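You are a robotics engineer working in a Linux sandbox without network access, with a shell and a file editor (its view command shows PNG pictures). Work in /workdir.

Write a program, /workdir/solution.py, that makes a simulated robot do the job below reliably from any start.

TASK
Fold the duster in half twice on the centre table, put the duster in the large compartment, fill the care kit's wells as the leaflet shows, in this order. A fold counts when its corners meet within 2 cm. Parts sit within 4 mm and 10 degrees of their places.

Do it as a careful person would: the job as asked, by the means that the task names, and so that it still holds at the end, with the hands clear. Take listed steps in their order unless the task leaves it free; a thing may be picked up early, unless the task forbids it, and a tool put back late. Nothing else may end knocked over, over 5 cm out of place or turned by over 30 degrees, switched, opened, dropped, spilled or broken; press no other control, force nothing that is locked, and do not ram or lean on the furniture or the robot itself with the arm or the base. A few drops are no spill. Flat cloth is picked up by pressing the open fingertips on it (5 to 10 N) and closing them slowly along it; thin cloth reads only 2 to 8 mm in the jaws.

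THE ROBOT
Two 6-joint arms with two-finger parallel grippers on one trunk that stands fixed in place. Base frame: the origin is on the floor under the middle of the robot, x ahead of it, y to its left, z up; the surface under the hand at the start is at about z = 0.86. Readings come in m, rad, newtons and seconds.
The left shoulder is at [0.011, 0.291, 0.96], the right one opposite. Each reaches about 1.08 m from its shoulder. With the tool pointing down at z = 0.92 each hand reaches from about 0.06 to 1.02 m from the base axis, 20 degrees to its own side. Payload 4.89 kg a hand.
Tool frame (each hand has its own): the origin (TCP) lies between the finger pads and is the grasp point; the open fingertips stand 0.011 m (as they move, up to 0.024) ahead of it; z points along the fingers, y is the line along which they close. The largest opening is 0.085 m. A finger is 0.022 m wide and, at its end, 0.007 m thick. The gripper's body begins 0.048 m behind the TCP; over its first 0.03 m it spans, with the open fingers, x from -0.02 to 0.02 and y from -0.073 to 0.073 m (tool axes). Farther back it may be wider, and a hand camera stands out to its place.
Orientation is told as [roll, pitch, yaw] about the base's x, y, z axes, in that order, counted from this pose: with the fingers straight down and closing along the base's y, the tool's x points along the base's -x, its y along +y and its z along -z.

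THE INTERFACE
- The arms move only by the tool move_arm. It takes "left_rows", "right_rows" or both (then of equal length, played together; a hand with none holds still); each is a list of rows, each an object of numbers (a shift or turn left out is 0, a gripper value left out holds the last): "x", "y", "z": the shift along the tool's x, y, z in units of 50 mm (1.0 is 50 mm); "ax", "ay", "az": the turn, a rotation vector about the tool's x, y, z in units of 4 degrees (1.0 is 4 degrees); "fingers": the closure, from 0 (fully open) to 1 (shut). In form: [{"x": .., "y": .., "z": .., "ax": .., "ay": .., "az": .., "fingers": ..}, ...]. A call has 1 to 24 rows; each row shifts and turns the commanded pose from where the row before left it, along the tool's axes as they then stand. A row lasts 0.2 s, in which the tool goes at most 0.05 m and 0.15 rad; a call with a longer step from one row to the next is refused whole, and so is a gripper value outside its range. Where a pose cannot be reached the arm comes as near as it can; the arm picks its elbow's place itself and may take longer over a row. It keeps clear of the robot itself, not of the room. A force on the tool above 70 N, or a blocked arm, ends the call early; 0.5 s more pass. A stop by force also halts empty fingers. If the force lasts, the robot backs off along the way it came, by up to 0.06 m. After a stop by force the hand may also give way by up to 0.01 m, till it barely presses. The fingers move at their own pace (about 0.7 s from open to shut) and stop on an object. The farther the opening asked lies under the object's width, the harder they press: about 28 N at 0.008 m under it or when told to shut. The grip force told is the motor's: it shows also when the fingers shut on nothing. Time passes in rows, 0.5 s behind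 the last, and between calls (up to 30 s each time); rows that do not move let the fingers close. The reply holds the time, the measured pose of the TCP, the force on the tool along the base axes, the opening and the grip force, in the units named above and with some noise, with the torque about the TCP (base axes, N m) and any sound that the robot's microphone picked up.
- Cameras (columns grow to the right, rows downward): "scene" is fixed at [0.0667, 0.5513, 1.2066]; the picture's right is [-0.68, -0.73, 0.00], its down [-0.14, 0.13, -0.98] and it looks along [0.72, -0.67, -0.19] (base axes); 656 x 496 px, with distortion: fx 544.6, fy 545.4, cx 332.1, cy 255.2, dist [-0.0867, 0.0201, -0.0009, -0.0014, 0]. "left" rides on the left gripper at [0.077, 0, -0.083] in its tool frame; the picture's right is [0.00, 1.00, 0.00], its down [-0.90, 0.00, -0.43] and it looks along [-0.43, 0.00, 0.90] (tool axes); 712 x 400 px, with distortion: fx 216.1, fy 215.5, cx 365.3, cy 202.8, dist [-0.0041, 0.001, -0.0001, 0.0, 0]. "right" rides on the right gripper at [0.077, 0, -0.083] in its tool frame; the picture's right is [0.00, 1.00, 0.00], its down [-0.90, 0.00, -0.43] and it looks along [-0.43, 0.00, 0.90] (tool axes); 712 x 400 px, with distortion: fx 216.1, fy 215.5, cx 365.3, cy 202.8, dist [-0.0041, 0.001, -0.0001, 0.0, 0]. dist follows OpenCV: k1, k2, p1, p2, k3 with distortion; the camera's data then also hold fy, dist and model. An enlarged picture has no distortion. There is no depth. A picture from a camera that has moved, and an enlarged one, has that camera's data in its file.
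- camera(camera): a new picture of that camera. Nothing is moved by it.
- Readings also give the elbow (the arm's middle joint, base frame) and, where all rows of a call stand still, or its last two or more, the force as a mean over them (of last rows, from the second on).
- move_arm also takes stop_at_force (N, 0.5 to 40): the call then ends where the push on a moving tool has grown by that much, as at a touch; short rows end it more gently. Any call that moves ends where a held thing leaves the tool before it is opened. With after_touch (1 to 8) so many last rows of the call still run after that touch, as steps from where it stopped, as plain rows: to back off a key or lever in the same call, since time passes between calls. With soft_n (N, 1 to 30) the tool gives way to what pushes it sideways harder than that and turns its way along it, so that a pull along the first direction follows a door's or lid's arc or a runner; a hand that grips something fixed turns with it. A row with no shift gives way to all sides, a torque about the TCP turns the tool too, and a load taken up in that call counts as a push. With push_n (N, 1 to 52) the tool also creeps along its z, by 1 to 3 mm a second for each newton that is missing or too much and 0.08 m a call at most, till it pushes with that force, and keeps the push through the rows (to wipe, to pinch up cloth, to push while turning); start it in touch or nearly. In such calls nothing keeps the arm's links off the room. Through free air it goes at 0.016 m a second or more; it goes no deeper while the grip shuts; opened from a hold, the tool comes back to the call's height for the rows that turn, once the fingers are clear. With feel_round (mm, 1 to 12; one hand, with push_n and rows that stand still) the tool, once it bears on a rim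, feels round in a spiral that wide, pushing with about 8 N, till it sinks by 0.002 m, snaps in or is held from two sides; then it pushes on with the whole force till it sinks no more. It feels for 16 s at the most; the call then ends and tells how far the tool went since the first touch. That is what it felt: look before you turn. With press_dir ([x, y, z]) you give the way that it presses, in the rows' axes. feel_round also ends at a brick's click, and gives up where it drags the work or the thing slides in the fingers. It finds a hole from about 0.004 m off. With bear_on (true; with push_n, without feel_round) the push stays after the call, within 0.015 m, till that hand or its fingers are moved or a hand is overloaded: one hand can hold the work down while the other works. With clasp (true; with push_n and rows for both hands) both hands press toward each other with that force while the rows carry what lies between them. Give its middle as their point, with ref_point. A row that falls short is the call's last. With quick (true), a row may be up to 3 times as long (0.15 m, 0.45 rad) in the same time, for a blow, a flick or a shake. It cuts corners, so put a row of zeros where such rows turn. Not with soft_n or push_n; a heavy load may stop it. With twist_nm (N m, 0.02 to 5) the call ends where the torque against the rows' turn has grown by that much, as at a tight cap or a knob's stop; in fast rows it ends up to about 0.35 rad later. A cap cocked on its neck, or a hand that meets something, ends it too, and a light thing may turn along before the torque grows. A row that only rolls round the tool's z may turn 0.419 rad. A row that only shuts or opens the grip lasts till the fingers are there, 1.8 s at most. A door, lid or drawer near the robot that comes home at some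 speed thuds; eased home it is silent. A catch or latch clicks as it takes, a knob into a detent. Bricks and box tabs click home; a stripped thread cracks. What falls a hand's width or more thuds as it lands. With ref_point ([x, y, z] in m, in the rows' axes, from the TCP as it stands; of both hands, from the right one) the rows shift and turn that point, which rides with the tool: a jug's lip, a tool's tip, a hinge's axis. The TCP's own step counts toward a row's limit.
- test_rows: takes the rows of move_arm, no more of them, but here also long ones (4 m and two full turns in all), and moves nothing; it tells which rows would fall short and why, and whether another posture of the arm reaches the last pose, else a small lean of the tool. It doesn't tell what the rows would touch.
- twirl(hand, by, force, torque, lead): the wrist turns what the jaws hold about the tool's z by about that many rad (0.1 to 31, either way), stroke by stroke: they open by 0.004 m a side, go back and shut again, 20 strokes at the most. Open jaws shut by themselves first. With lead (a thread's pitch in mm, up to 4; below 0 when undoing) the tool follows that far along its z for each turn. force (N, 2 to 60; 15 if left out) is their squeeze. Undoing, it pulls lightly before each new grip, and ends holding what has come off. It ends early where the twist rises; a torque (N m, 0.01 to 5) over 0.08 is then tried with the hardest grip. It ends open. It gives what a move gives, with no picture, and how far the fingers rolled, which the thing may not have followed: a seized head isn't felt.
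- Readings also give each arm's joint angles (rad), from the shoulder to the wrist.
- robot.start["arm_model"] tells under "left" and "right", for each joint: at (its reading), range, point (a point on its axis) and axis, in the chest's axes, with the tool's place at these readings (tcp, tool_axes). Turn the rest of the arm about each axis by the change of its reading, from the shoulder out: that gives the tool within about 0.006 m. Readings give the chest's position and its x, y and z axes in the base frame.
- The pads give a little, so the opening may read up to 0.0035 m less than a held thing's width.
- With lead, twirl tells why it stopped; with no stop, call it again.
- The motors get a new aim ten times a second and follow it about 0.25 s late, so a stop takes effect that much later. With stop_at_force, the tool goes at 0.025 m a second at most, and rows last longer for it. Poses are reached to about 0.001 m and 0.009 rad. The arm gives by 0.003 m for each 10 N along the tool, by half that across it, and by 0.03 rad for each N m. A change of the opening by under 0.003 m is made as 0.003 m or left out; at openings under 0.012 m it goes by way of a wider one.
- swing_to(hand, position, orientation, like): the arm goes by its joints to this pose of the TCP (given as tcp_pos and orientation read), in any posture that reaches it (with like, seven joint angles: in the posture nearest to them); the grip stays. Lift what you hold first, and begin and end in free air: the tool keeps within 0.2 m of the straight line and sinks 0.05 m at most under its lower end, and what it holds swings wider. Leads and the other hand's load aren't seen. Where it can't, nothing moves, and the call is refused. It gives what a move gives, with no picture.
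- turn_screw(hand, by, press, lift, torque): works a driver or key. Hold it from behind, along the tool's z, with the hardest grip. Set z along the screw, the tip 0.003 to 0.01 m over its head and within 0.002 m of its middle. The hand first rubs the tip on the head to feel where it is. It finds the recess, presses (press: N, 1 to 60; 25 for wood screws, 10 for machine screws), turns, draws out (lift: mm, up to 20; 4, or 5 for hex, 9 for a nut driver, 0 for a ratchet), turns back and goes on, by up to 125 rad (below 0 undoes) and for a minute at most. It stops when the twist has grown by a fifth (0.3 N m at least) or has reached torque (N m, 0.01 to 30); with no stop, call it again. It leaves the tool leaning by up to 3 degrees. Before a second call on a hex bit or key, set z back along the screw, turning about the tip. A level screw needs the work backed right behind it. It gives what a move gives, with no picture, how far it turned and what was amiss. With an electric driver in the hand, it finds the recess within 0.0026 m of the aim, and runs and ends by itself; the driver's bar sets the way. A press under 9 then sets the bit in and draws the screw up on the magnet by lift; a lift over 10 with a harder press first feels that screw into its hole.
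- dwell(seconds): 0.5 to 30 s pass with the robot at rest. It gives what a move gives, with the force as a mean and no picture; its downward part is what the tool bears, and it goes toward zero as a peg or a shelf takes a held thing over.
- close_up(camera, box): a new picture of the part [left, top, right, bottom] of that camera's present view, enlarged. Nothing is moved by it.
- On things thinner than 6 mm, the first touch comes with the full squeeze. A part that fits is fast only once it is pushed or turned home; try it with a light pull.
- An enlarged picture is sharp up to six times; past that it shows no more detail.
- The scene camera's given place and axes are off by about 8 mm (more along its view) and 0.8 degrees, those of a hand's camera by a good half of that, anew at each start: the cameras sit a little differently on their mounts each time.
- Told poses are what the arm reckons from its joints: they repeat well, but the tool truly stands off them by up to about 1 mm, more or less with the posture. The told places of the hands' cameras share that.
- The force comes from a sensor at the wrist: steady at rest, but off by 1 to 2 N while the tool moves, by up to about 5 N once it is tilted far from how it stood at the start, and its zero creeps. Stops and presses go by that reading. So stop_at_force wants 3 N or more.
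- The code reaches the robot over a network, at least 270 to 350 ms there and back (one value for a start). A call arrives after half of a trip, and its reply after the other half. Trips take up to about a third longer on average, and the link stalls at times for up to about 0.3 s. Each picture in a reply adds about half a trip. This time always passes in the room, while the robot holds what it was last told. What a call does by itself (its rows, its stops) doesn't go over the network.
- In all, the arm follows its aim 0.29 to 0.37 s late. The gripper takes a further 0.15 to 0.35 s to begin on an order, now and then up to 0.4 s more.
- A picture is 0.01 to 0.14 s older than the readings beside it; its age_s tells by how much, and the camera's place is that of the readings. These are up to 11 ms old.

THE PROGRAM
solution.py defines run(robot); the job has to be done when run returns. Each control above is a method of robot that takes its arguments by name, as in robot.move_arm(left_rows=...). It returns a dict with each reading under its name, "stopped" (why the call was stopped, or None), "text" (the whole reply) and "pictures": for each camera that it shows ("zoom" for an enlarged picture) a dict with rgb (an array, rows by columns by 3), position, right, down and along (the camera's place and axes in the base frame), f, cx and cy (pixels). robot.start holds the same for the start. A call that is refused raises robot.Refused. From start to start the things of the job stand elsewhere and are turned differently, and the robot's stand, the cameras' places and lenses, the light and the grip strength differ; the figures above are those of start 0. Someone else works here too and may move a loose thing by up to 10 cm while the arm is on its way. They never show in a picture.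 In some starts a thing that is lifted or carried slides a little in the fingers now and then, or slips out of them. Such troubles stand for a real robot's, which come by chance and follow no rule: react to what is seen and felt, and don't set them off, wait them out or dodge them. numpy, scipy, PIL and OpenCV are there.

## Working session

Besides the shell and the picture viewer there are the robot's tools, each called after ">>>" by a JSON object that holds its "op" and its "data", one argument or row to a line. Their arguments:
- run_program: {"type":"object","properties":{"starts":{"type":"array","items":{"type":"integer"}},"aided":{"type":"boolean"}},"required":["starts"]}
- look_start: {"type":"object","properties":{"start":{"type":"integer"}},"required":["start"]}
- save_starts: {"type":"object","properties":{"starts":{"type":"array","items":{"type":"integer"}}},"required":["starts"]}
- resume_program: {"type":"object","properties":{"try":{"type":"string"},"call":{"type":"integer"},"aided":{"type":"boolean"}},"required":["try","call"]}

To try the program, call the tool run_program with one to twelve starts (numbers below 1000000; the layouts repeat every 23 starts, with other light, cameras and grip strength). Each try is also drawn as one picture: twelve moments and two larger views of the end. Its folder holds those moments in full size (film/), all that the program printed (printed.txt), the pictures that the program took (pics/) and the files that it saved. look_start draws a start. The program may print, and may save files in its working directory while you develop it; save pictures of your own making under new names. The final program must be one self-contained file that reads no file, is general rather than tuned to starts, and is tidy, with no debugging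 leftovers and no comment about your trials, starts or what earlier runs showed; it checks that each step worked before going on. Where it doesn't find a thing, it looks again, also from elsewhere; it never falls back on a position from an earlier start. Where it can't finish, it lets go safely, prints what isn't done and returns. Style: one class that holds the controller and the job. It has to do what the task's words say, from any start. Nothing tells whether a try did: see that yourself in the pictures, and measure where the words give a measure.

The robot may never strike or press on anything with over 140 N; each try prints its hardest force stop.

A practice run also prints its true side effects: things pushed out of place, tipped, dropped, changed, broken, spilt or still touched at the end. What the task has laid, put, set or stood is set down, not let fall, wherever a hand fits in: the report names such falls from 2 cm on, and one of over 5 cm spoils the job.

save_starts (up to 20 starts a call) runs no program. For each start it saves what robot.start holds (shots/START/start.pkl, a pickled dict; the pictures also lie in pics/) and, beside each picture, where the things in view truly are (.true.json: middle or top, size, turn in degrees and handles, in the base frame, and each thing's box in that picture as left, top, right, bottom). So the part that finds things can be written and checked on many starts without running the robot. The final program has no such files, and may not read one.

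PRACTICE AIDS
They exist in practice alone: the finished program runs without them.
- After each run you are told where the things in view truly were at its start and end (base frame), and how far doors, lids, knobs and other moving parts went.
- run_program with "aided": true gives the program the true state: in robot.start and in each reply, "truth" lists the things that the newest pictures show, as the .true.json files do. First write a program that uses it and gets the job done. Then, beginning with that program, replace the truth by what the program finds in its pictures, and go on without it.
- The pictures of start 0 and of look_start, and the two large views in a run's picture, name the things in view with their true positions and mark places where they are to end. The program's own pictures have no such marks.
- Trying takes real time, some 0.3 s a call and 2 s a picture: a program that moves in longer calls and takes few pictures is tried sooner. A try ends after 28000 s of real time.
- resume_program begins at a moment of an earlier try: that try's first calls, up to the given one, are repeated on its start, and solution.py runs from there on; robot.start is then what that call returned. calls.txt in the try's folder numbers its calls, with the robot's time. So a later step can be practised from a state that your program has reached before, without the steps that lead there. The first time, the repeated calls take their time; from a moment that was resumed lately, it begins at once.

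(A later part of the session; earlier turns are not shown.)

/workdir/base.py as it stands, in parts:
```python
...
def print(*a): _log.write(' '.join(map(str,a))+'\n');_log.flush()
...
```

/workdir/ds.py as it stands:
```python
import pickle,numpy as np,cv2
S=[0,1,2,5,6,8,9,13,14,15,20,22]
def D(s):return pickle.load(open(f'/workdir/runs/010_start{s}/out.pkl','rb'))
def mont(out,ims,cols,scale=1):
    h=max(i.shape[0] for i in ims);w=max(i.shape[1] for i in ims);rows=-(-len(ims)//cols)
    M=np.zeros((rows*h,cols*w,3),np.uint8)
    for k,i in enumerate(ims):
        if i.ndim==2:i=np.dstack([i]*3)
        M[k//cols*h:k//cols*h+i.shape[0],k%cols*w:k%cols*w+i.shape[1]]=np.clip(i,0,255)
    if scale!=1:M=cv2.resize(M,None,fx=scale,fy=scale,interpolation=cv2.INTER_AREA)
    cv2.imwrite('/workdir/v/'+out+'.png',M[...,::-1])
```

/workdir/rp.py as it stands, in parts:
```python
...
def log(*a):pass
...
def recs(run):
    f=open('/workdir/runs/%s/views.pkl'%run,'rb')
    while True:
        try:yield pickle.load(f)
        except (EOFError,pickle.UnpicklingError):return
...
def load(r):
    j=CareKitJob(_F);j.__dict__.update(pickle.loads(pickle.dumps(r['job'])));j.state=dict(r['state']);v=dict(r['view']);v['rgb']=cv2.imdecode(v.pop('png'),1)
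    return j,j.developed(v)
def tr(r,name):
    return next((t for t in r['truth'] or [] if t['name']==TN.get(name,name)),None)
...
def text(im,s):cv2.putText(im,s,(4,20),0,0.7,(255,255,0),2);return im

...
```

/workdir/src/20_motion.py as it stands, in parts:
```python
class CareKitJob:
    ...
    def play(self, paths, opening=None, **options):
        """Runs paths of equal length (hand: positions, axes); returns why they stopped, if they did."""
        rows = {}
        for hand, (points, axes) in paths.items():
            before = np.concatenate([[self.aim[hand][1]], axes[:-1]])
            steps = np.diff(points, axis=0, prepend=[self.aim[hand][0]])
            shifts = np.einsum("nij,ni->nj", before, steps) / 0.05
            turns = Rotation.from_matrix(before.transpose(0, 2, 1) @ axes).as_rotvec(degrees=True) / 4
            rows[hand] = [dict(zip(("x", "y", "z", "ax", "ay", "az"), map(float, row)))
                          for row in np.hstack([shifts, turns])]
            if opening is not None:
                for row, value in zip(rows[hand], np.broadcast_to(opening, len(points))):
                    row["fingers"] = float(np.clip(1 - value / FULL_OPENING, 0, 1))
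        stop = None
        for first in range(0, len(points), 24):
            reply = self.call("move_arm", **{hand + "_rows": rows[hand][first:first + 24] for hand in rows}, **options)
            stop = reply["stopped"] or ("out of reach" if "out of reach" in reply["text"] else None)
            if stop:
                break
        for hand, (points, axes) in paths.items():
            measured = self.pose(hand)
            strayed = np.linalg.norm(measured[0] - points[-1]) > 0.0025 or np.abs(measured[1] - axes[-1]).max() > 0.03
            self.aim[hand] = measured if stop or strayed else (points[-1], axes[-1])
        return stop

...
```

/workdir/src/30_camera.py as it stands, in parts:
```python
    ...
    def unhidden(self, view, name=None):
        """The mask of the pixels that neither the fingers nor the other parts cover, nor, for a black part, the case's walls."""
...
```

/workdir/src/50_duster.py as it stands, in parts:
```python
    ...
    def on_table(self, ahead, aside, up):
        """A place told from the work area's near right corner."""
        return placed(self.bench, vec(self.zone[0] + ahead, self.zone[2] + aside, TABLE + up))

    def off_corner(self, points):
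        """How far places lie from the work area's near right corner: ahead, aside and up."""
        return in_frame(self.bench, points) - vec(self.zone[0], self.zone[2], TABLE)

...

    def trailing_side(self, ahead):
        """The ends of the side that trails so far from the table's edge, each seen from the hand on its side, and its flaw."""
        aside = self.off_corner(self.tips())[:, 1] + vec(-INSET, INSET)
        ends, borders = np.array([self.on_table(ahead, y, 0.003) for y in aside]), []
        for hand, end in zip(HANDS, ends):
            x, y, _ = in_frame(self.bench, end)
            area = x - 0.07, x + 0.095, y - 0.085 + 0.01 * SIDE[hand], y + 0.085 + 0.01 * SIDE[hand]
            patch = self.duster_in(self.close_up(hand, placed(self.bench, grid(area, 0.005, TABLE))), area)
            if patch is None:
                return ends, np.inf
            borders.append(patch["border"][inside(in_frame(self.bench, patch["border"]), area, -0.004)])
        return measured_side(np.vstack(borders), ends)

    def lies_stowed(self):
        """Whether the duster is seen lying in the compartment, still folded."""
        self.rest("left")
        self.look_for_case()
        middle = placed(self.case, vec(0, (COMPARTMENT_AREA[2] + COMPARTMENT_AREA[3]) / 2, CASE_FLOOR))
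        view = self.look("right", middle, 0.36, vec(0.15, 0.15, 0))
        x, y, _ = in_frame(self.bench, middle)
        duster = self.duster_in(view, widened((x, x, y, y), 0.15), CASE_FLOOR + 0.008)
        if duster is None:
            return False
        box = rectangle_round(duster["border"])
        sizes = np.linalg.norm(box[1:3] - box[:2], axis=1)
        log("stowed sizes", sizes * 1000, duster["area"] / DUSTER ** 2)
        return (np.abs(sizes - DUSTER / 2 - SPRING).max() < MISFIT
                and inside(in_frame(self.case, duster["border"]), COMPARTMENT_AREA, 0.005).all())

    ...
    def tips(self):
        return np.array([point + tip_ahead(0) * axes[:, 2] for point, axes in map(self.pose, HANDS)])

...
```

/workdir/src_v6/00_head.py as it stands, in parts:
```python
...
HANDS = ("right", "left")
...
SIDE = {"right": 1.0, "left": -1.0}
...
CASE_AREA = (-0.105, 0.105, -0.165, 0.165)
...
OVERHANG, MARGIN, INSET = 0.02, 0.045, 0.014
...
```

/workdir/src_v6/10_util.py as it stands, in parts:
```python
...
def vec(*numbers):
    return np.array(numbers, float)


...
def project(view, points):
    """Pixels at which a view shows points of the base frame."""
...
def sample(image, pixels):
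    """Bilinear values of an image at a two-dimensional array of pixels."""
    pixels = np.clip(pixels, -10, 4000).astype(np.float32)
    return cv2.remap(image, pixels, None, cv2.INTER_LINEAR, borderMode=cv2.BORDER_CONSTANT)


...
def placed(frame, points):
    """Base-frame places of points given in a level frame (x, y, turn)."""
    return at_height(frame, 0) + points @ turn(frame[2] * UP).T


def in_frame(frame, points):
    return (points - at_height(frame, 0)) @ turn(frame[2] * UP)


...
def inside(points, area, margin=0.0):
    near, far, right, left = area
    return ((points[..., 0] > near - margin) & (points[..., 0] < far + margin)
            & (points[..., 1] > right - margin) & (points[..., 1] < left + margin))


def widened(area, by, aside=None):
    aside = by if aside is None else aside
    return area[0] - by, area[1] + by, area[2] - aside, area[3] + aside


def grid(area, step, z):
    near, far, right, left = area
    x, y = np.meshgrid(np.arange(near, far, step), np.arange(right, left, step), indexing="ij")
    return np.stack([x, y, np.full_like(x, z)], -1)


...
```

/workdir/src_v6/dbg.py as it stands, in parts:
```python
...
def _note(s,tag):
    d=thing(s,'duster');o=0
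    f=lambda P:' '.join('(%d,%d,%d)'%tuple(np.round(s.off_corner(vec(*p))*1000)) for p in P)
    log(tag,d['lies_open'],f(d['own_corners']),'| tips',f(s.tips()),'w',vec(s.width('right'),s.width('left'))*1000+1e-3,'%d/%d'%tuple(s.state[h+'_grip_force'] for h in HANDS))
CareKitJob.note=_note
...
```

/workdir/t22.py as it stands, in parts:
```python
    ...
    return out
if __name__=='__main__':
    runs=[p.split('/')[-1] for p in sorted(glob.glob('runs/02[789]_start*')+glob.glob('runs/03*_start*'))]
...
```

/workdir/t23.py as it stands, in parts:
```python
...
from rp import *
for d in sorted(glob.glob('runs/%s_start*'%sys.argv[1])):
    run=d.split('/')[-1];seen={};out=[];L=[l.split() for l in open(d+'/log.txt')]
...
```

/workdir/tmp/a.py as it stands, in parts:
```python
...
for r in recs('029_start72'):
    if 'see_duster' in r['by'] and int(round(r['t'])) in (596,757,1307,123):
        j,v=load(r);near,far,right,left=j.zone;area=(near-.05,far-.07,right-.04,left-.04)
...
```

View /workdir/v/a.png

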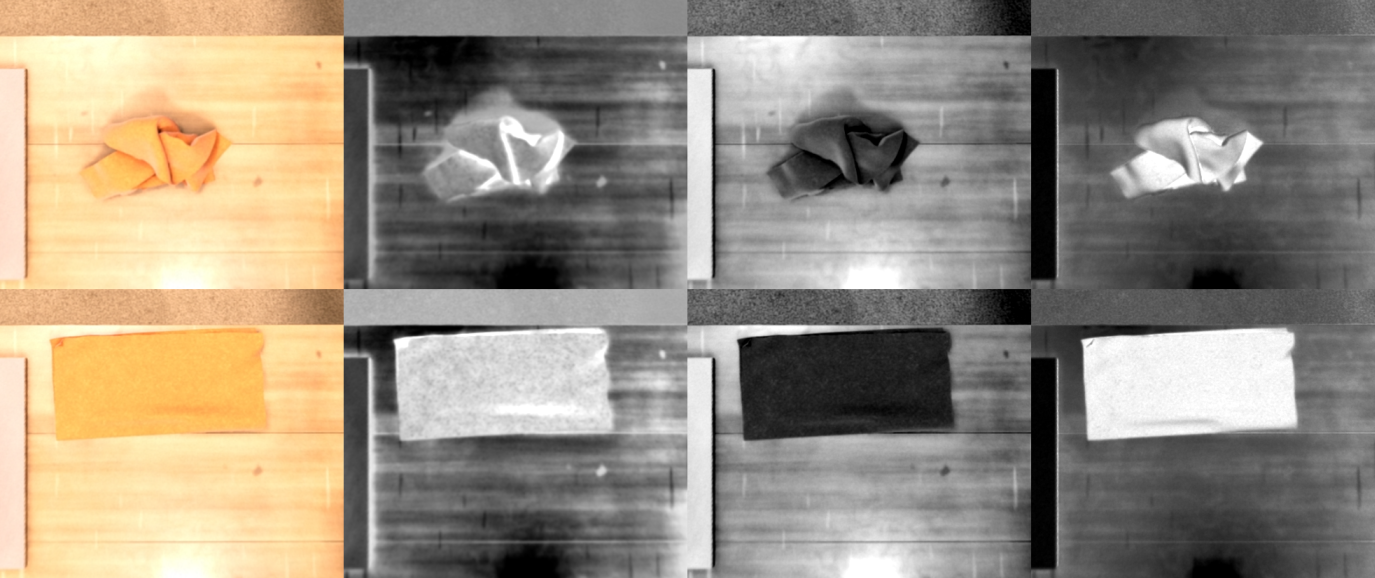

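```bash
cd /workdir; ls runs | sed 's/_.*//' | uniq -c | tail -9 | tr '\n' ' '; df -h . | tail -1; cat > t24.py <<'E'
# collect rectified duster views -> tmp/cloth/*.pkl
from rp import *
import os
os.makedirs('tmp/cloth',exist_ok=True)
for d in sorted(sum((glob.glob('runs/%s_start*'%a) for a in sys.argv[1:]),[])):
    run=d.split('/')[-1];out=[]
    if not os.path.exists(d+'/views.pkl'):continue
    for r in recs(run):
        kind=next((k for k in('see_duster','trailing_side','lies_stowed') if k in r['by'][:2]),None)
        if kind is None or 'look_for_case' in r['by'] or not tr(r,'duster'):continue
        j,v=load(r);near,far,right,left=j.zone;h=.863
        if kind=='see_duster':area=(near-.05,far,right-.04,left)
        elif kind=='lies_stowed':
            x,y,_=in_frame(j.bench,placed(j.case,vec(0,.059,0)));area=widened((x,x,y,y),.15);h=.883
        else:
            hand=v['hand'];k=HANDS.index(hand);y=(j.off_corner(j.tips())[:,1]+vec(-INSET,INSET))[k];x,y,_=in_frame(j.bench,j.on_table(.02,y,0))
            area=x-.07,x+.095,y-.085+.01*SIDE[hand],y+.085+.01*SIDE[hand]
        cells=placed(j.bench,grid(area,.001,h));px=project(v,cells);t=tr(r,'duster')
        C=np.array(t['own_corners']);S=v['position']+(C-v['position'])*((h-v['position'][2])/(C[:,2]-v['position'][2]))[:,None]
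        out.append(dict(run=run,t=r['t'],kind=kind,hand=v['hand'],folds=j.folds,white=j.white[v['hand']],raw=sample(v['rgb'],px),shown=sample(j.unhidden(v),px)>.99,
            case=inside(in_frame(j.case,cells),CASE_AREA,.012),edge=int((near-area[0])*1000),corners=(in_frame(j.bench,S)[:,:2]-vec(area[0],area[2]))*1000,open=t['lies_open']))
    pickle.dump(out,open('tmp/cloth/%s.pkl'%run,'wb'));print(run[:3],run[9:],len(out),end='; ')
E
time python3 t24.py 023 024 025 026 027 028 029 2>&1 | tail -3
```

```text
      1 021       1 022       1 023       1 024       1 025       1 026      12 027      12 028      12 029 /dev/vda        252G  9.3G   72G  12% /
023 21 15; 024 21 0; 025 21 0; 026 21 2; 027 46 58; 027 47 39; 027 48 13; 027 50 20; 027 55 13; 027 56 13; 027 57 15; 027 59 52; 027 60 13; 027 65 13; 027 66 13; 027 68 16; 028 47 12; 028 49 14; 028 51 13; 028 52 13; 028 53 17; 028 54 38; 028 58 14; 028 61 12; 028 62 12; 028 63 15; 028 64 16; 028 67 15; 029 47 12; 029 54 15; 029 66 13; 029 69 14; 029 70 12; 029 71 16; 029 72 48; 029 73 21; 029 74 13; 029 75 13; 029 76 15; 029 77 16; 
real	0m26.417s
user	0m25.399s
sys	0m1.947s
```

>>> {"op": "save_starts", "data": {
  "starts": [1000,1001,1002,1003,1004,1005,1006,1007,1008,1009,1010,1011,1012,1013,1014,1015,1016,1017,1018,1019]
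}}

```text
shots/1000: start.pkl, pics/000_scene.true.json, pics/000_right.true.json, pics/000_left.true.json
shots/1001: start.pkl, pics/000_scene.true.json, pics/000_right.true.json, pics/000_left.true.json
shots/1002: start.pkl, pics/000_scene.true.json, pics/000_right.true.json, pics/000_left.true.json
shots/1003: start.pkl, pics/000_scene.true.json, pics/000_right.true.json, pics/000_left.true.json
shots/1004: start.pkl, pics/000_scene.true.json, pics/000_right.true.json, pics/000_left.true.json
shots/1005: start.pkl, pics/000_scene.true.json, pics/000_right.true.json, pics/000_left.true.json
shots/1006: start.pkl, pics/000_scene.true.json, pics/000_right.true.json, pics/000_left.true.json
shots/1007: start.pkl, pics/000_scene.true.json, pics/000_right.true.json, pics/000_left.true.json
shots/1008: start.pkl, pics/000_scene.true.json, pics/000_right.true.json, pics/000_left.true.json
shots/1009: start.pkl, pics/000_scene.true.json, pics/000_right.true.json, pics/000_left.true.json
shots/1010: start.pkl, pics/000_scene.true.json, pics/000_right.true.json, pics/000_left.true.json
shots/1011: start.pkl, pics/000_scene.true.json, pics/000_right.true.json, pics/000_left.true.json
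shots/1012: start.pkl, pics/000_scene.true.json, pics/000_right.true.json, pics/000_left.true.json
shots/1013: start.pkl, pics/000_scene.true.json, pics/000_right.true.json, pics/000_left.true.json
shots/1014: start.pkl, pics/000_scene.true.json, pics/000_right.true.json, pics/000_left.true.json
shots/1015: start.pkl, pics/000_scene.true.json, pics/000_right.true.json, pics/000_left.true.json
shots/1016: start.pkl, pics/000_scene.true.json, pics/000_right.true.json, pics/000_left.true.json
shots/1017: start.pkl, pics/000_scene.true.json, pics/000_right.true.json, pics/000_left.true.json
shots/1018: start.pkl, pics/000_scene.true.json, pics/000_right.true.json, pics/000_left.true.json
shots/1019: start.pkl, pics/000_scene.true.json, pics/000_right.true.json, pics/000_left.true.json
```

>>> {"op": "save_starts", "data": {
  "starts": [1020,1021,1022,1023,1024,1025,1026,1027,1028,1029,1030,1031,1032,1033,1034,1035,1036,1037,1038,1039]
}}

```text
shots/1020: start.pkl, pics/000_scene.true.json, pics/000_right.true.json, pics/000_left.true.json
shots/1021: start.pkl, pics/000_scene.true.json, pics/000_right.true.json, pics/000_left.true.json
shots/1022: start.pkl, pics/000_scene.true.json, pics/000_right.true.json, pics/000_left.true.json
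shots/1023: start.pkl, pics/000_scene.true.json, pics/000_right.true.json, pics/000_left.true.json
shots/1024: start.pkl, pics/000_scene.true.json, pics/000_right.true.json, pics/000_left.true.json
shots/1025: start.pkl, pics/000_scene.true.json, pics/000_right.true.json, pics/000_left.true.json
shots/1026: start.pkl, pics/000_scene.true.json, pics/000_right.true.json, pics/000_left.true.json
shots/1027: start.pkl, pics/000_scene.true.json, pics/000_right.true.json, pics/000_left.true.json
shots/1028: start.pkl, pics/000_scene.true.json, pics/000_right.true.json, pics/000_left.true.json
shots/1029: start.pkl, pics/000_scene.true.json, pics/000_right.true.json, pics/000_left.true.json
shots/1030: start.pkl, pics/000_scene.true.json, pics/000_right.true.json, pics/000_left.true.json
shots/1031: start.pkl, pics/000_scene.true.json, pics/000_right.true.json, pics/000_left.true.json
shots/1032: start.pkl, pics/000_scene.true.json, pics/000_right.true.json, pics/000_left.true.json
shots/1033: start.pkl, pics/000_scene.true.json, pics/000_right.true.json, pics/000_left.true.json
shots/1034: start.pkl, pics/000_scene.true.json, pics/000_right.true.json, pics/000_left.true.json
shots/1035: start.pkl, pics/000_scene.true.json, pics/000_right.true.json, pics/000_left.true.json
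shots/1036: start.pkl, pics/000_scene.true.json, pics/000_right.true.json, pics/000_left.true.json
shots/1037: start.pkl, pics/000_scene.true.json, pics/000_right.true.json, pics/000_left.true.json
shots/1038: start.pkl, pics/000_scene.true.json, pics/000_right.true.json, pics/000_left.true.json
shots/1039: start.pkl, pics/000_scene.true.json, pics/000_right.true.json, pics/000_left.true.json
```

>>> {"op": "save_starts", "data": {
  "starts": [1040,1041,1042,1043,1044,1045,1046,1047,1048,1049,1050,1051,1052,1053,1054,1055,1056,1057,1058,72]
}}

```text
shots/1040: start.pkl, pics/000_scene.true.json, pics/000_right.true.json, pics/000_left.true.json
shots/1041: start.pkl, pics/000_scene.true.json, pics/000_right.true.json, pics/000_left.true.json
shots/1042: start.pkl, pics/000_scene.true.json, pics/000_right.true.json, pics/000_left.true.json
shots/1043: start.pkl, pics/000_scene.true.json, pics/000_right.true.json, pics/000_left.true.json
shots/1044: start.pkl, pics/000_scene.true.json, pics/000_right.true.json, pics/000_left.true.json
shots/1045: start.pkl, pics/000_scene.true.json, pics/000_right.true.json, pics/000_left.true.json
shots/1046: start.pkl, pics/000_scene.true.json, pics/000_right.true.json, pics/000_left.true.json
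shots/1047: start.pkl, pics/000_scene.true.json, pics/000_right.true.json, pics/000_left.true.json
shots/1048: start.pkl, pics/000_scene.true.json, pics/000_right.true.json, pics/000_left.true.json
shots/1049: start.pkl, pics/000_scene.true.json, pics/000_right.true.json, pics/000_left.true.json
shots/1050: start.pkl, pics/000_scene.true.json, pics/000_right.true.json, pics/000_left.true.json
shots/1051: start.pkl, pics/000_scene.true.json, pics/000_right.true.json, pics/000_left.true.json
shots/1052: start.pkl, pics/000_scene.true.json, pics/000_right.true.json, pics/000_left.true.json
shots/1053: start.pkl, pics/000_scene.true.json, pics/000_right.true.json, pics/000_left.true.json
shots/1054: start.pkl, pics/000_scene.true.json, pics/000_right.true.json, pics/000_left.true.json
shots/1055: start.pkl, pics/000_scene.true.json, pics/000_right.true.json, pics/000_left.true.json
shots/1056: start.pkl, pics/000_scene.true.json, pics/000_right.true.json, pics/000_left.true.json
shots/1057: start.pkl, pics/000_scene.true.json, pics/000_right.true.json, pics/000_left.true.json
shots/1058: start.pkl, pics/000_scene.true.json, pics/000_right.true.json, pics/000_left.true.json
shots/72: start.pkl, pics/000_scene.true.json, pics/000_right.true.json, pics/000_left.true.json
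```

```bash
cd /workdir; cat > tmp/a.py <<'E'
from rp import *
import os
ims=[]
S=[72]+list(range(1000,1059))
for s in S:
    P=pickle.load(open('shots/%d/start.pkl'%s,'rb'))['pictures']
    ims.append(text(cv2.resize(P['left']['rgb'],(356,200),interpolation=cv2.INTER_AREA),str(s)))
mont('a',ims,10,.55)
E
PYTHONPATH=.:$PYTHONPATH python3 tmp/a.py
```

```text
(no output)
```

View /workdir/v/a.png

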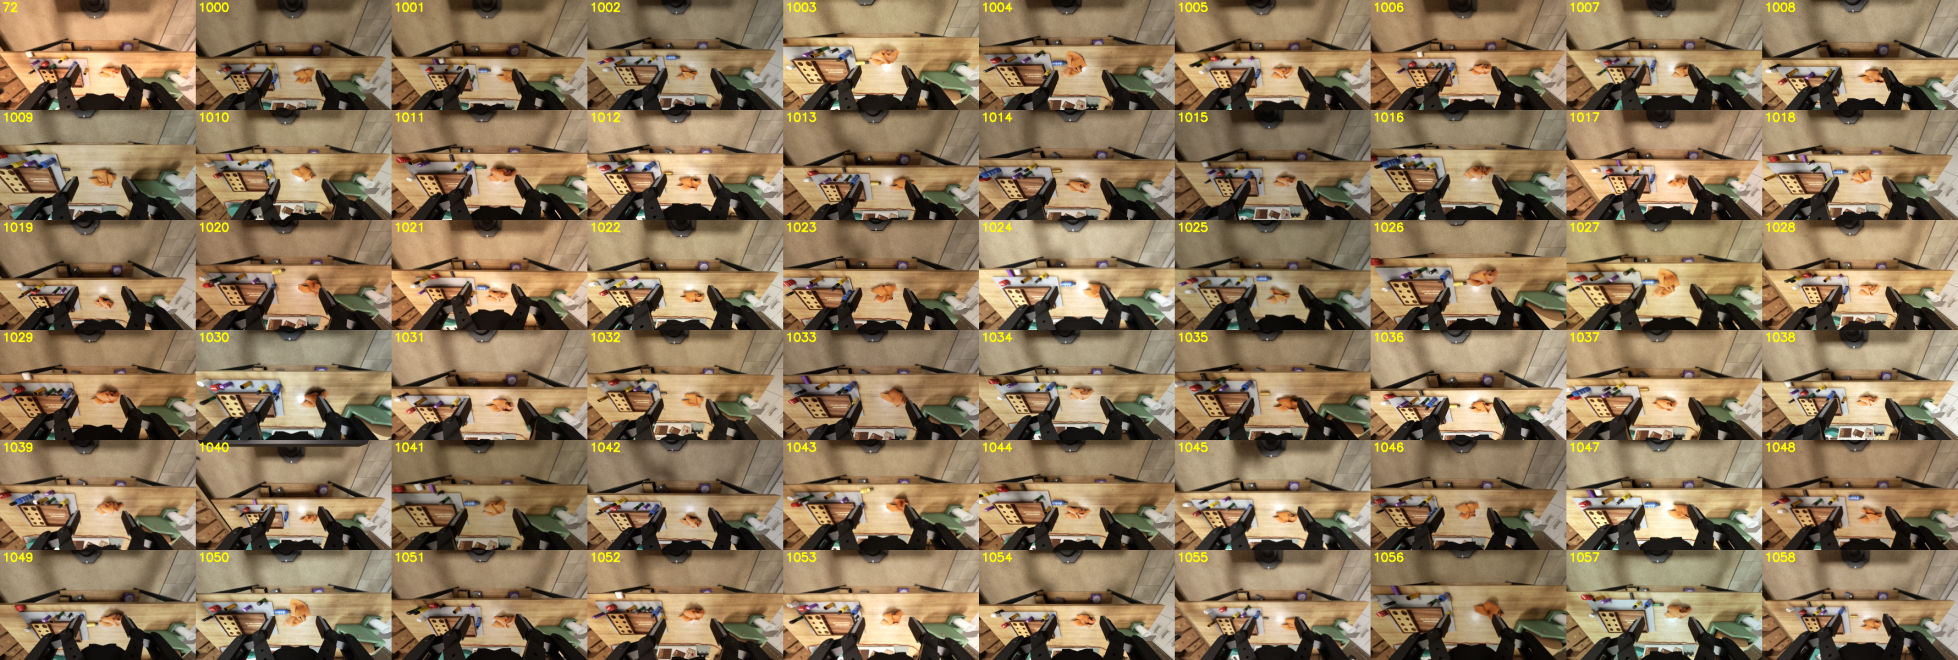

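```bash
cd /workdir; cat > t25.py <<'E'
# segmentation variants under synthetic exposure
from rp import *
import multiprocessing as mp
def prep(d,g):
    raw=np.clip(d['raw']*g,0,255).astype(np.float32);white=np.minimum(d['white']*g,255)
    col=cv2.GaussianBlur((raw/white).astype(np.float32),(0,0),.8);col[d['case']&(col[...,0]-col[...,2]<.55)]=1.
    return raw,col
def cut(redness,shown,least):
    smooth = cv2.blur(redness, (9, 9))[shown]
    wood, peak = np.percentile(smooth, (50, 99))
    wood = np.median(smooth[smooth <= (wood + peak) / 2])
    contrast = np.median(smooth[smooth >= 0.6 * wood + 0.4 * peak]) - wood
    level = (redness - wood) / max(contrast, 1e-3)
    labels, count = ndimage.label(ndimage.binary_opening((level > 0.55) & shown, iterations=5))
    if count == 0 or contrast < least:return None
    core = labels == 1 + np.argmax(np.bincount(labels.ravel())[1:])
    table = ndimage.binary_erosion(level < 0.25, iterations=2) | ~shown | (ndimage.distance_transform_edt(~core) > 45)
    image = np.dstack([np.clip(60 + 130 * level, 0, 255).astype(np.uint8)] * 3)
    flooded = cv2.watershed(image, np.where(core, 2, table).astype(np.int32))
    return ndimage.binary_opening(ndimage.binary_fill_holes(flooded == 2), iterations=2)
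red=lambda col,y=.12:col@np.float32([1,y-1.35,.35-y])
gb=lambda col:np.log((col[...,1]+.05)/(col[...,2]+.05))
def old(raw,col,shown):return cut(red(col,.12+.4*min(8*np.mean((raw[...,0]>251)&(raw[...,2]<130)),1)),shown,.1)
def vred(raw,col,shown):return cut(red(col),shown,.05)
def vgb(raw,col,shown):return cut(gb(col),shown,.05)
def vsum(raw,col,shown):return cut(gb(col)+red(col),shown,.05)
def vblend(raw,col,shown):
    c=min(2.5*np.mean(raw[...,0][shown]>251),1);return cut(c*gb(col)+(1-c)*red(col),shown,.05)
def vblend2(raw,col,shown):
    c=.3+.7*min(2*np.mean(raw[...,0][shown]>251),1);return cut(c*gb(col)+(1-c)*red(col),shown,.05)
V=dict(old=old,red=vred,gb=vgb,sum=vsum,blend=vblend,blend2=vblend2)
T=dict(same=None,t72=(290,222,160),bright=(270,235,175),mid=(255,205,145),low=(238,195,135),dark=(140,128,85))
def err(a,b):
    if a is None:return 99
    return max(ndimage.distance_transform_edt(~a)[b].max(),ndimage.distance_transform_edt(~b)[a].max())
def one(f):
    out=[]
    for i,d in enumerate(pickle.load(open(f,'rb'))[:16]):
        if np.mean(d['raw'][...,0]>251)>.04 or d['kind']=='lies_stowed' or (i+len(out))%STEP:continue
        ref=vred(*prep(d,np.ones(3)),d['shown'])
        if ref is None:continue
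        w=d['shown']&~ndimage.binary_dilation(ref,iterations=6);w[:d['edge']+5]=0;wood=np.median(d['raw'][w],0)
        out.append((d['run'],d['t'],d['kind'],[[err(V[v](*prep(d,np.ones(3) if t is None else np.array(t)/wood),d['shown']),ref) for t in T.values()] for v in USE]))
    return out
STEP=2;USE=sys.argv[1].split(',') if sys.argv[1:] else list(V)
if __name__=='__main__':
    with mp.Pool(2) as P:R=sum(P.map(one,sorted(glob.glob('tmp/cloth/02[789]*.pkl'))),[])
    E=np.array([r[3] for r in R]);print(len(R),'share >5mm / >12mm',list(T))
    for k,v in enumerate(USE):print('%-7s'%v,'  '.join('%3.0f/%3.0f'%(100*np.mean(e>5),100*np.mean(e>12)) for e in E[:,k].T))
    pickle.dump((USE,R),open('tmp/seg.pkl','wb'))
E
time OMP_NUM_THREADS=1 python3 t25.py
```

```text
389 share >5mm / >12mm ['same', 't72', 'bright', 'mid', 'low', 'dark']
old       0/  0   91/ 83   87/ 67   29/  9    8/  3    0/  0
red       0/  0  100/ 99   97/ 97   72/ 52    8/  5    0/  0
gb       50/ 22   51/ 22   51/ 22   50/ 22   50/ 22   50/ 22
sum      24/  7   66/ 35   51/ 23   41/ 15   28/  8   24/  7
blend     1/  0   51/ 22   51/ 22   50/ 22   38/ 13    0/  0
blend2   13/  4   51/ 22   51/ 22   50/ 22   40/ 15   12/  4
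real	3m24.916s
user	6m10.766s
sys	0m10.940s
```

```bash
cd /workdir; cat > t26.py <<'E'
# show worst cases of a variant: t26.py variant condition
import sys;A=sys.argv[1:];sys.argv=sys.argv[:1]
from t25 import *
USE,R=pickle.load(open('tmp/seg.pkl','rb'));k=USE.index(A[0]);c=list(T).index(A[1]);lim=float(A[2]) if A[2:] else 12
bad=[r for r in R if r[3][k][c]>lim];from collections import Counter;print(len(bad),Counter(r[2] for r in bad),Counter(r[2] for r in R));ims=[]
for r in bad[::max(len(bad)//12,1)][:12]:
    d=next(d for d in pickle.load(open('tmp/cloth/%s.pkl'%r[0],'rb')) if d['t']==r[1] and d['kind']==r[2]);ref=vred(*prep(d,np.ones(3)),d['shown'])
    w=d['shown']&~ndimage.binary_dilation(ref,iterations=6);w[:d['edge']+5]=0;wood=np.median(d['raw'][w],0)
    raw,col=prep(d,np.ones(3) if T[A[1]] is None else np.array(T[A[1]])/wood);m=V[A[0]](raw,col,d['shown']);im=raw.astype(np.uint8).copy()
    if m is not None:im[m^ndimage.binary_erosion(m,iterations=2)]=(0,0,255)
    g=np.dstack([np.clip(gb(col)*300,0,255).astype(np.uint8)]*3)
    ims+=[text(cv2.resize(im,(330,320)),r[0][-2:]+' %d'%r[1]),cv2.resize(g,(330,320))]
mont('a',ims,8,.7)
E
python3 t26.py gb t72
```

```text
86 Counter({'see_duster': 83, 'trailing_side': 3}) Counter({'see_duster': 284, 'trailing_side': 105})
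```

View /workdir/v/a.png

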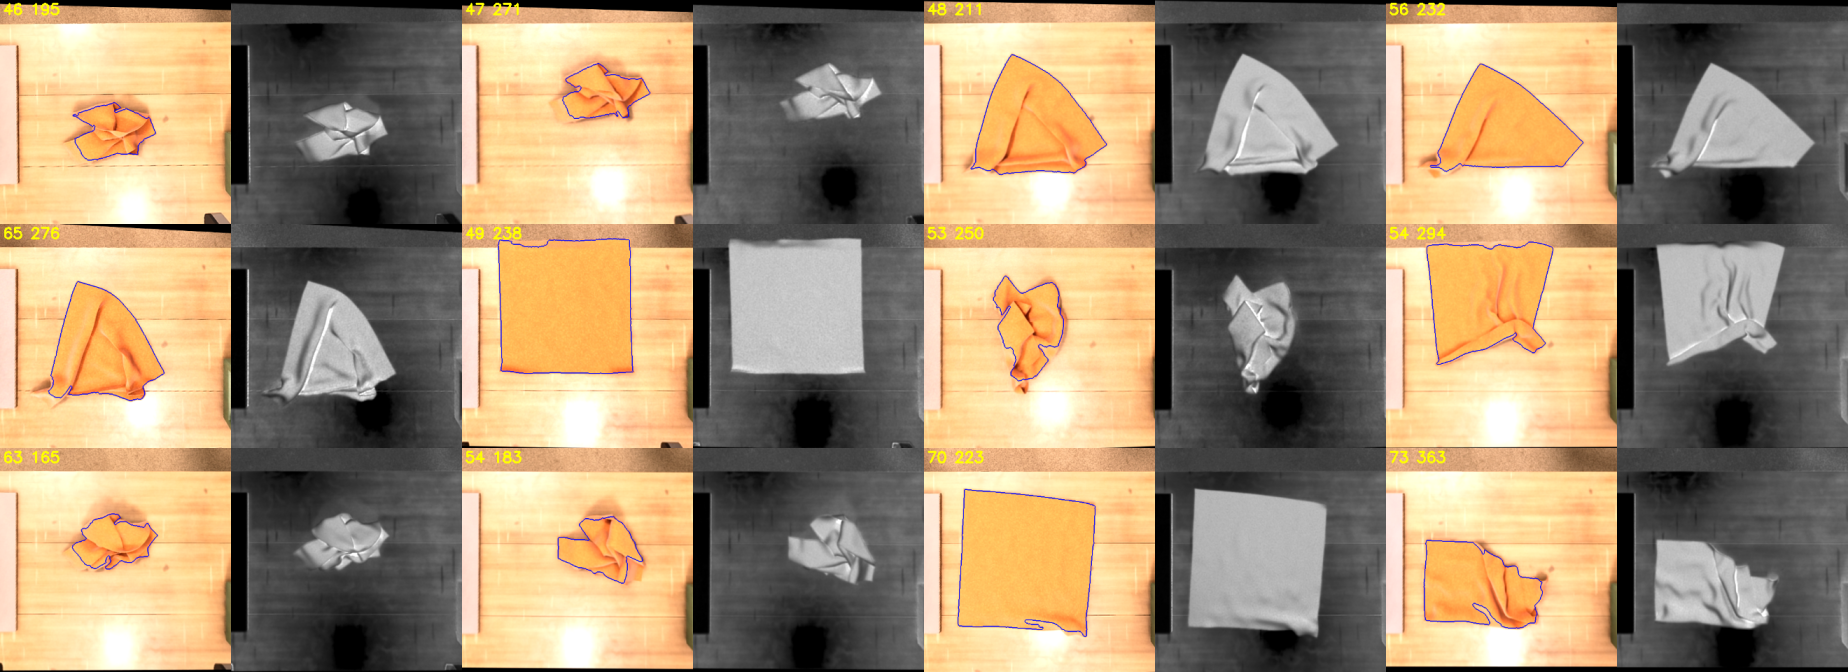

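```bash
cd /workdir; cat > tmp/a.py <<'E'
import sys;sys.argv=sys.argv[:1]
from t25 import *
rows=[]
for f in sorted(glob.glob('tmp/cloth/02[789]*.pkl')):
    D=[d for d in pickle.load(open(f,'rb')) if d['kind']=='see_duster' and d['open']>.85][:1]
    for d in D:
        raw,col=prep(d,np.ones(3));ref=vgb(raw,col,d['shown']);w=d['shown']&~ndimage.binary_dilation(ref,iterations=6);fl=w.copy();w[:d['edge']+5]=0;w[:,:50]=0;fl[d['edge']-25:]=0
        o=[]
        for m in(w,ref,fl):
            c=np.median(col[m],0);o+=[np.log(c[0]/c[1]),np.log(c[1]/c[2]),c[1]]
        rows.append([np.mean(raw[...,0]>251)]+o)
        if rows[-1][0]>.02:print(f[-6:-4],d['white'],np.round(rows[-1],2))
X=np.array(rows);X=X[X[:,0]<.02];print(len(X),'wood R/G G/B G | cloth | floor');print(X.mean(0).round(3),X.std(0).round(3),X.min(0).round(3),X.max(0).round(3),sep='\n')
D=pickle.load(open('tmp/cloth/029_start72.pkl','rb'));print([(int(d['t']),int(np.median(d['raw'][20,:,1]))) for d in D if d['kind']=='see_duster'])
E
PYTHONPATH=.:$PYTHONPATH python3 tmp/a.py
```

```text
50 [159. 157. 152.] [0.03 0.12 0.26 1.23 0.36 0.64 1.06 0.13 0.22 0.91]
60 [171. 163. 153.] [0.02 0.09 0.23 1.2  0.31 0.63 1.04 0.11 0.24 0.9 ]
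66 [169. 162. 158.] [0.03 0.08 0.25 1.21 0.33 0.65 1.02 0.09 0.22 0.94]
51 [206. 193. 190.] [0.42 0.07 0.24 1.07 0.26 0.59 0.95 0.09 0.23 0.86]
72 [221. 188. 172.] [0.5  0.1  0.23 1.02 0.26 0.64 0.89 0.1  0.22 0.81]
75 [185. 176. 167.] [0.04 0.11 0.28 1.08 0.35 0.66 0.94 0.13 0.24 0.86]
30 wood R/G G/B G | cloth | floor
[0.004 0.105 0.272 1.094 0.349 0.665 0.937 0.112 0.24  0.844]
[0.006 0.018 0.025 0.078 0.033 0.028 0.068 0.016 0.014 0.067]
[0.    0.072 0.212 0.982 0.273 0.578 0.838 0.074 0.212 0.667]
[0.02  0.145 0.301 1.263 0.424 0.707 1.076 0.136 0.276 0.985]
[(123, 175), (143, 169), (200, 166), (245, 156), (301, 174), (342, 175), (387, 166), (442, 173), (488, 152), (532, 155), (547, 157), (596, 176), (644, 169), (693, 160), (741, 156), (757, 172), (760, 180), (799, 157), (848, 169), (902, 169), (952, 165), (1001, 167), (1062, 161), (1078, 165), (1126, 170), (1176, 164), (1222, 172), (1274, 179), (1290, 172), (1293, 168), (1307, 184), (1321, 161), (1368, 181), (1414, 170), (1429, 169), (1477, 175), (1531, 172), (1573, 165), (1611, 160), (1667, 158)]
```

```bash
cd /workdir; cat > tmp/a.py <<'E'
s=open('t25.py').read()
s=s.replace("V=dict(","""def mend(raw,col,a=-.06,b=.62):
    clipped=np.clip((cv2.GaussianBlur(raw[...,0],(0,0),1.)-246)/6,0,1);r,g,bl=cv2.split(col)
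    return np.dstack([r+clipped*np.maximum(g*np.exp(a)*(g/np.maximum(bl,.05))**b-r,0),g,bl]).astype(np.float32)
def vmend(raw,col,shown):return cut(red(mend(raw,col)),shown,.05)
def vmend2(raw,col,shown):return cut(red(mend(raw,col,-.02,.55)),shown,.05)
def vmendn(raw,col,shown):
    c=mend(raw,col);return cut(red(c)/(c[...,1]+.6)*1.6,shown,.05)
V=dict(mend=vmend,mend2=vmend2,mendn=vmendn,""").replace('STEP=2','STEP=3').replace("(i+len(out))%STEP","i%STEP")
open('t25.py','w').write(s)
E
python3 tmp/a.py; time OMP_NUM_THREADS=1 python3 t25.py mend,mend2,mendn,gb
```

```text
150 share >5mm / >12mm ['same', 't72', 'bright', 'mid', 'low', 'dark']
mend      1/  1   51/ 33   49/ 23   35/ 16    5/  2    0/  0
mend2     1/  1   51/ 30   48/ 21   31/ 14    5/  2    0/  0
mendn    19/  9   53/ 35   53/ 30   42/ 25   19/ 12   19/  9
gb       49/ 27   50/ 27   49/ 27   49/ 27   49/ 27   49/ 27
real	0m57.770s
user	1m43.923s
sys	0m2.675s
```

```bash
cd /workdir; sed -i 's/g=np.dstack(\[np.clip(gb(col)\*300,0,255)/g=np.dstack([np.clip(red(mend(raw,col))*400+50,0,255)/' t26.py; python3 t26.py mend2 t72
```

```text
45 Counter({'see_duster': 44, 'trailing_side': 1}) Counter({'see_duster': 116, 'trailing_side': 34})
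```

View /workdir/v/a.png

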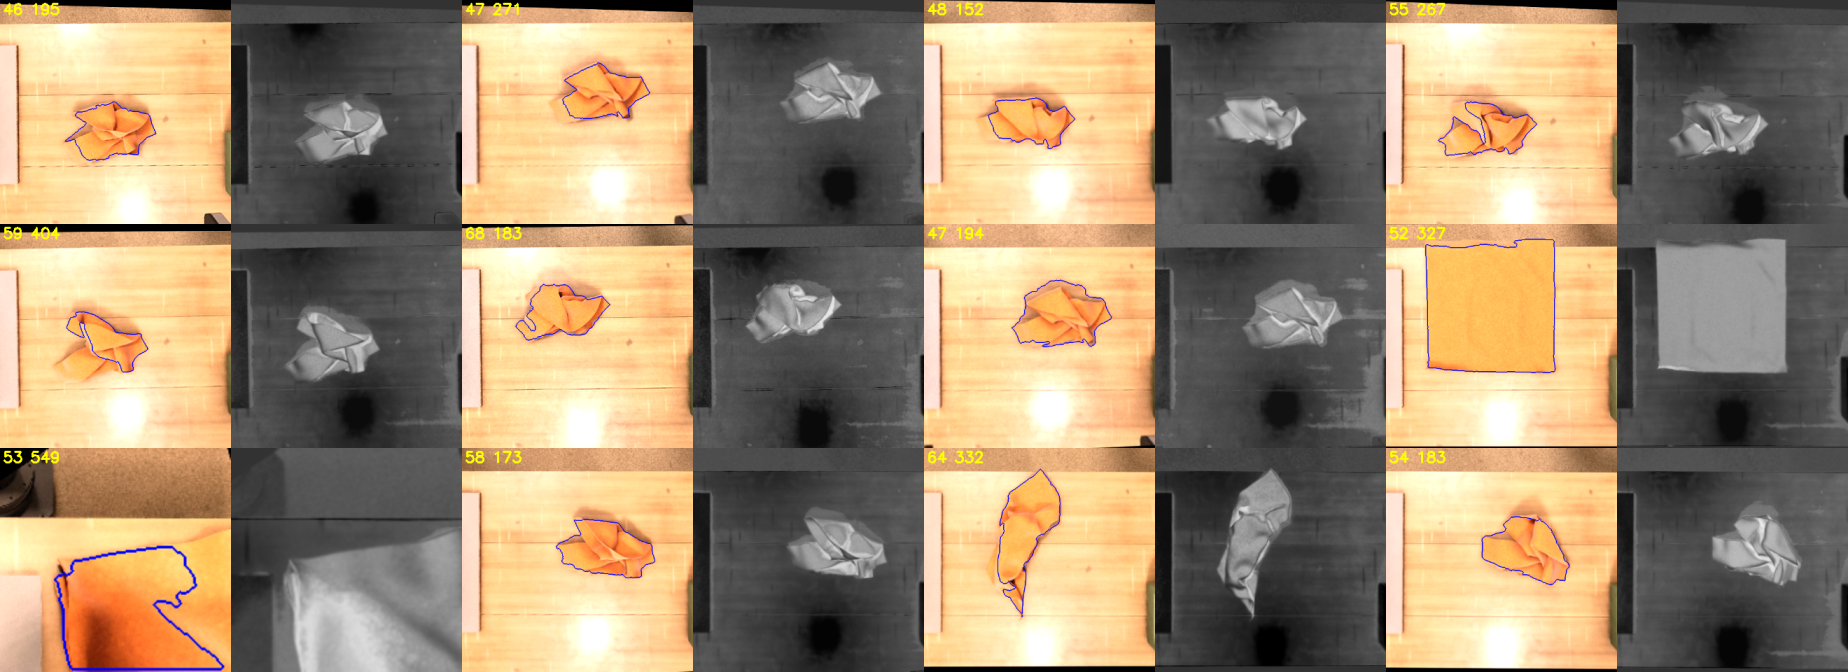

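```bash
cd /workdir; cat > tmp/a.py <<'E'
s=open('t25.py').read()
s=s.replace("def cut(redness,shown,least):","def cut(redness,shown,least,steady=False,hi=.55):").replace("    level = (redness - wood)","""    if steady:
        wood=np.median(np.append(smooth[smooth<.17],.06));contrast=np.median(np.append(smooth[smooth>wood+.11],wood))-wood
    level = (redness - wood)""").replace("level > 0.55","level > hi")
s=s.replace("V=dict(","""def vst(raw,col,shown):return cut(red(mend(raw,col,-.02,.55)),shown,.05,True,.6)
def vst2(raw,col,shown):return cut(red(mend(raw,col,.0,.55)),shown,.05,True,.6)
V=dict(st=vst,st2=vst2,""").replace("out.append((d['run'],d['t'],d['kind'],","out.append((d['run'],d['t'],d['kind'],").replace("for v in USE]))","for v in USE],d['kind'][0] if d['kind'][0]=='t' else 'f' if d['folds'] or d['open']>.85 else 'h'))")
s=s.replace("for k,v in enumerate(USE):print('%-7s'%v,'  '.join('%3.0f/%3.0f'%(100*np.mean(e>5),100*np.mean(e>12)) for e in E[:,k].T))","""for c in 'fth':
        m=np.array([r[4]==c for r in R])
        for k,v in enumerate(USE):print(c,m.sum(),'%-7s'%v,'  '.join('%3.0f/%3.0f'%(100*np.mean(e>5),100*np.mean(e>12)) for e in E[m,k].T))""").replace('STEP=3','STEP=2')
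open('t25.py','w').write(s)
E
python3 tmp/a.py; time OMP_NUM_THREADS=1 python3 t25.py mend2,st,st2,gb
```

```text
214 share >5mm / >12mm ['same', 't72', 'bright', 'mid', 'low', 'dark']
f 79 mend2     0/  0   39/ 13   35/  8   13/  1    0/  0    0/  0
f 79 st        0/  0   42/ 13   39/  8   15/  1    0/  0    0/  0
f 79 st2       0/  0   44/ 14   42/ 10   18/  3    0/  0    0/  0
f 79 gb       35/  8   35/  8   34/  9   35/  8   35/  8   35/  8
t 57 mend2     0/  0   39/  5   32/  2   35/  0    4/  0    0/  0
t 57 st        0/  0   32/  2   37/  2   30/  0    5/  2    0/  0
t 57 st2       0/  0   32/  4   30/  4   26/  2    5/  0    0/  0
t 57 gb       39/  4   39/  4   39/  4   39/  4   39/  4   39/  4
h 78 mend2     0/  0   79/ 59   73/ 45   54/ 33    9/  6    0/  0
h 78 st        9/  6   78/ 63   76/ 51   54/ 32   14/  8    8/  6
h 78 st2       9/  6   78/ 58   76/ 51   56/ 36   12/  8    8/  6
h 78 gb       76/ 58   76/ 58   76/ 58   76/ 58   76/ 58   76/ 58
real	1m18.026s
user	2m20.357s
sys	0m2.612s
```

```bash
cd /workdir; sed -i 's/if r\[3\]\[k\]\[c\]>lim\]/if r[3][k][c]>lim and r[4] in A[3]]/' t26.py; python3 t26.py st t72 6 ft
```

```text
42 Counter({'see_duster': 27, 'trailing_side': 15}) Counter({'see_duster': 157, 'trailing_side': 57})
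```

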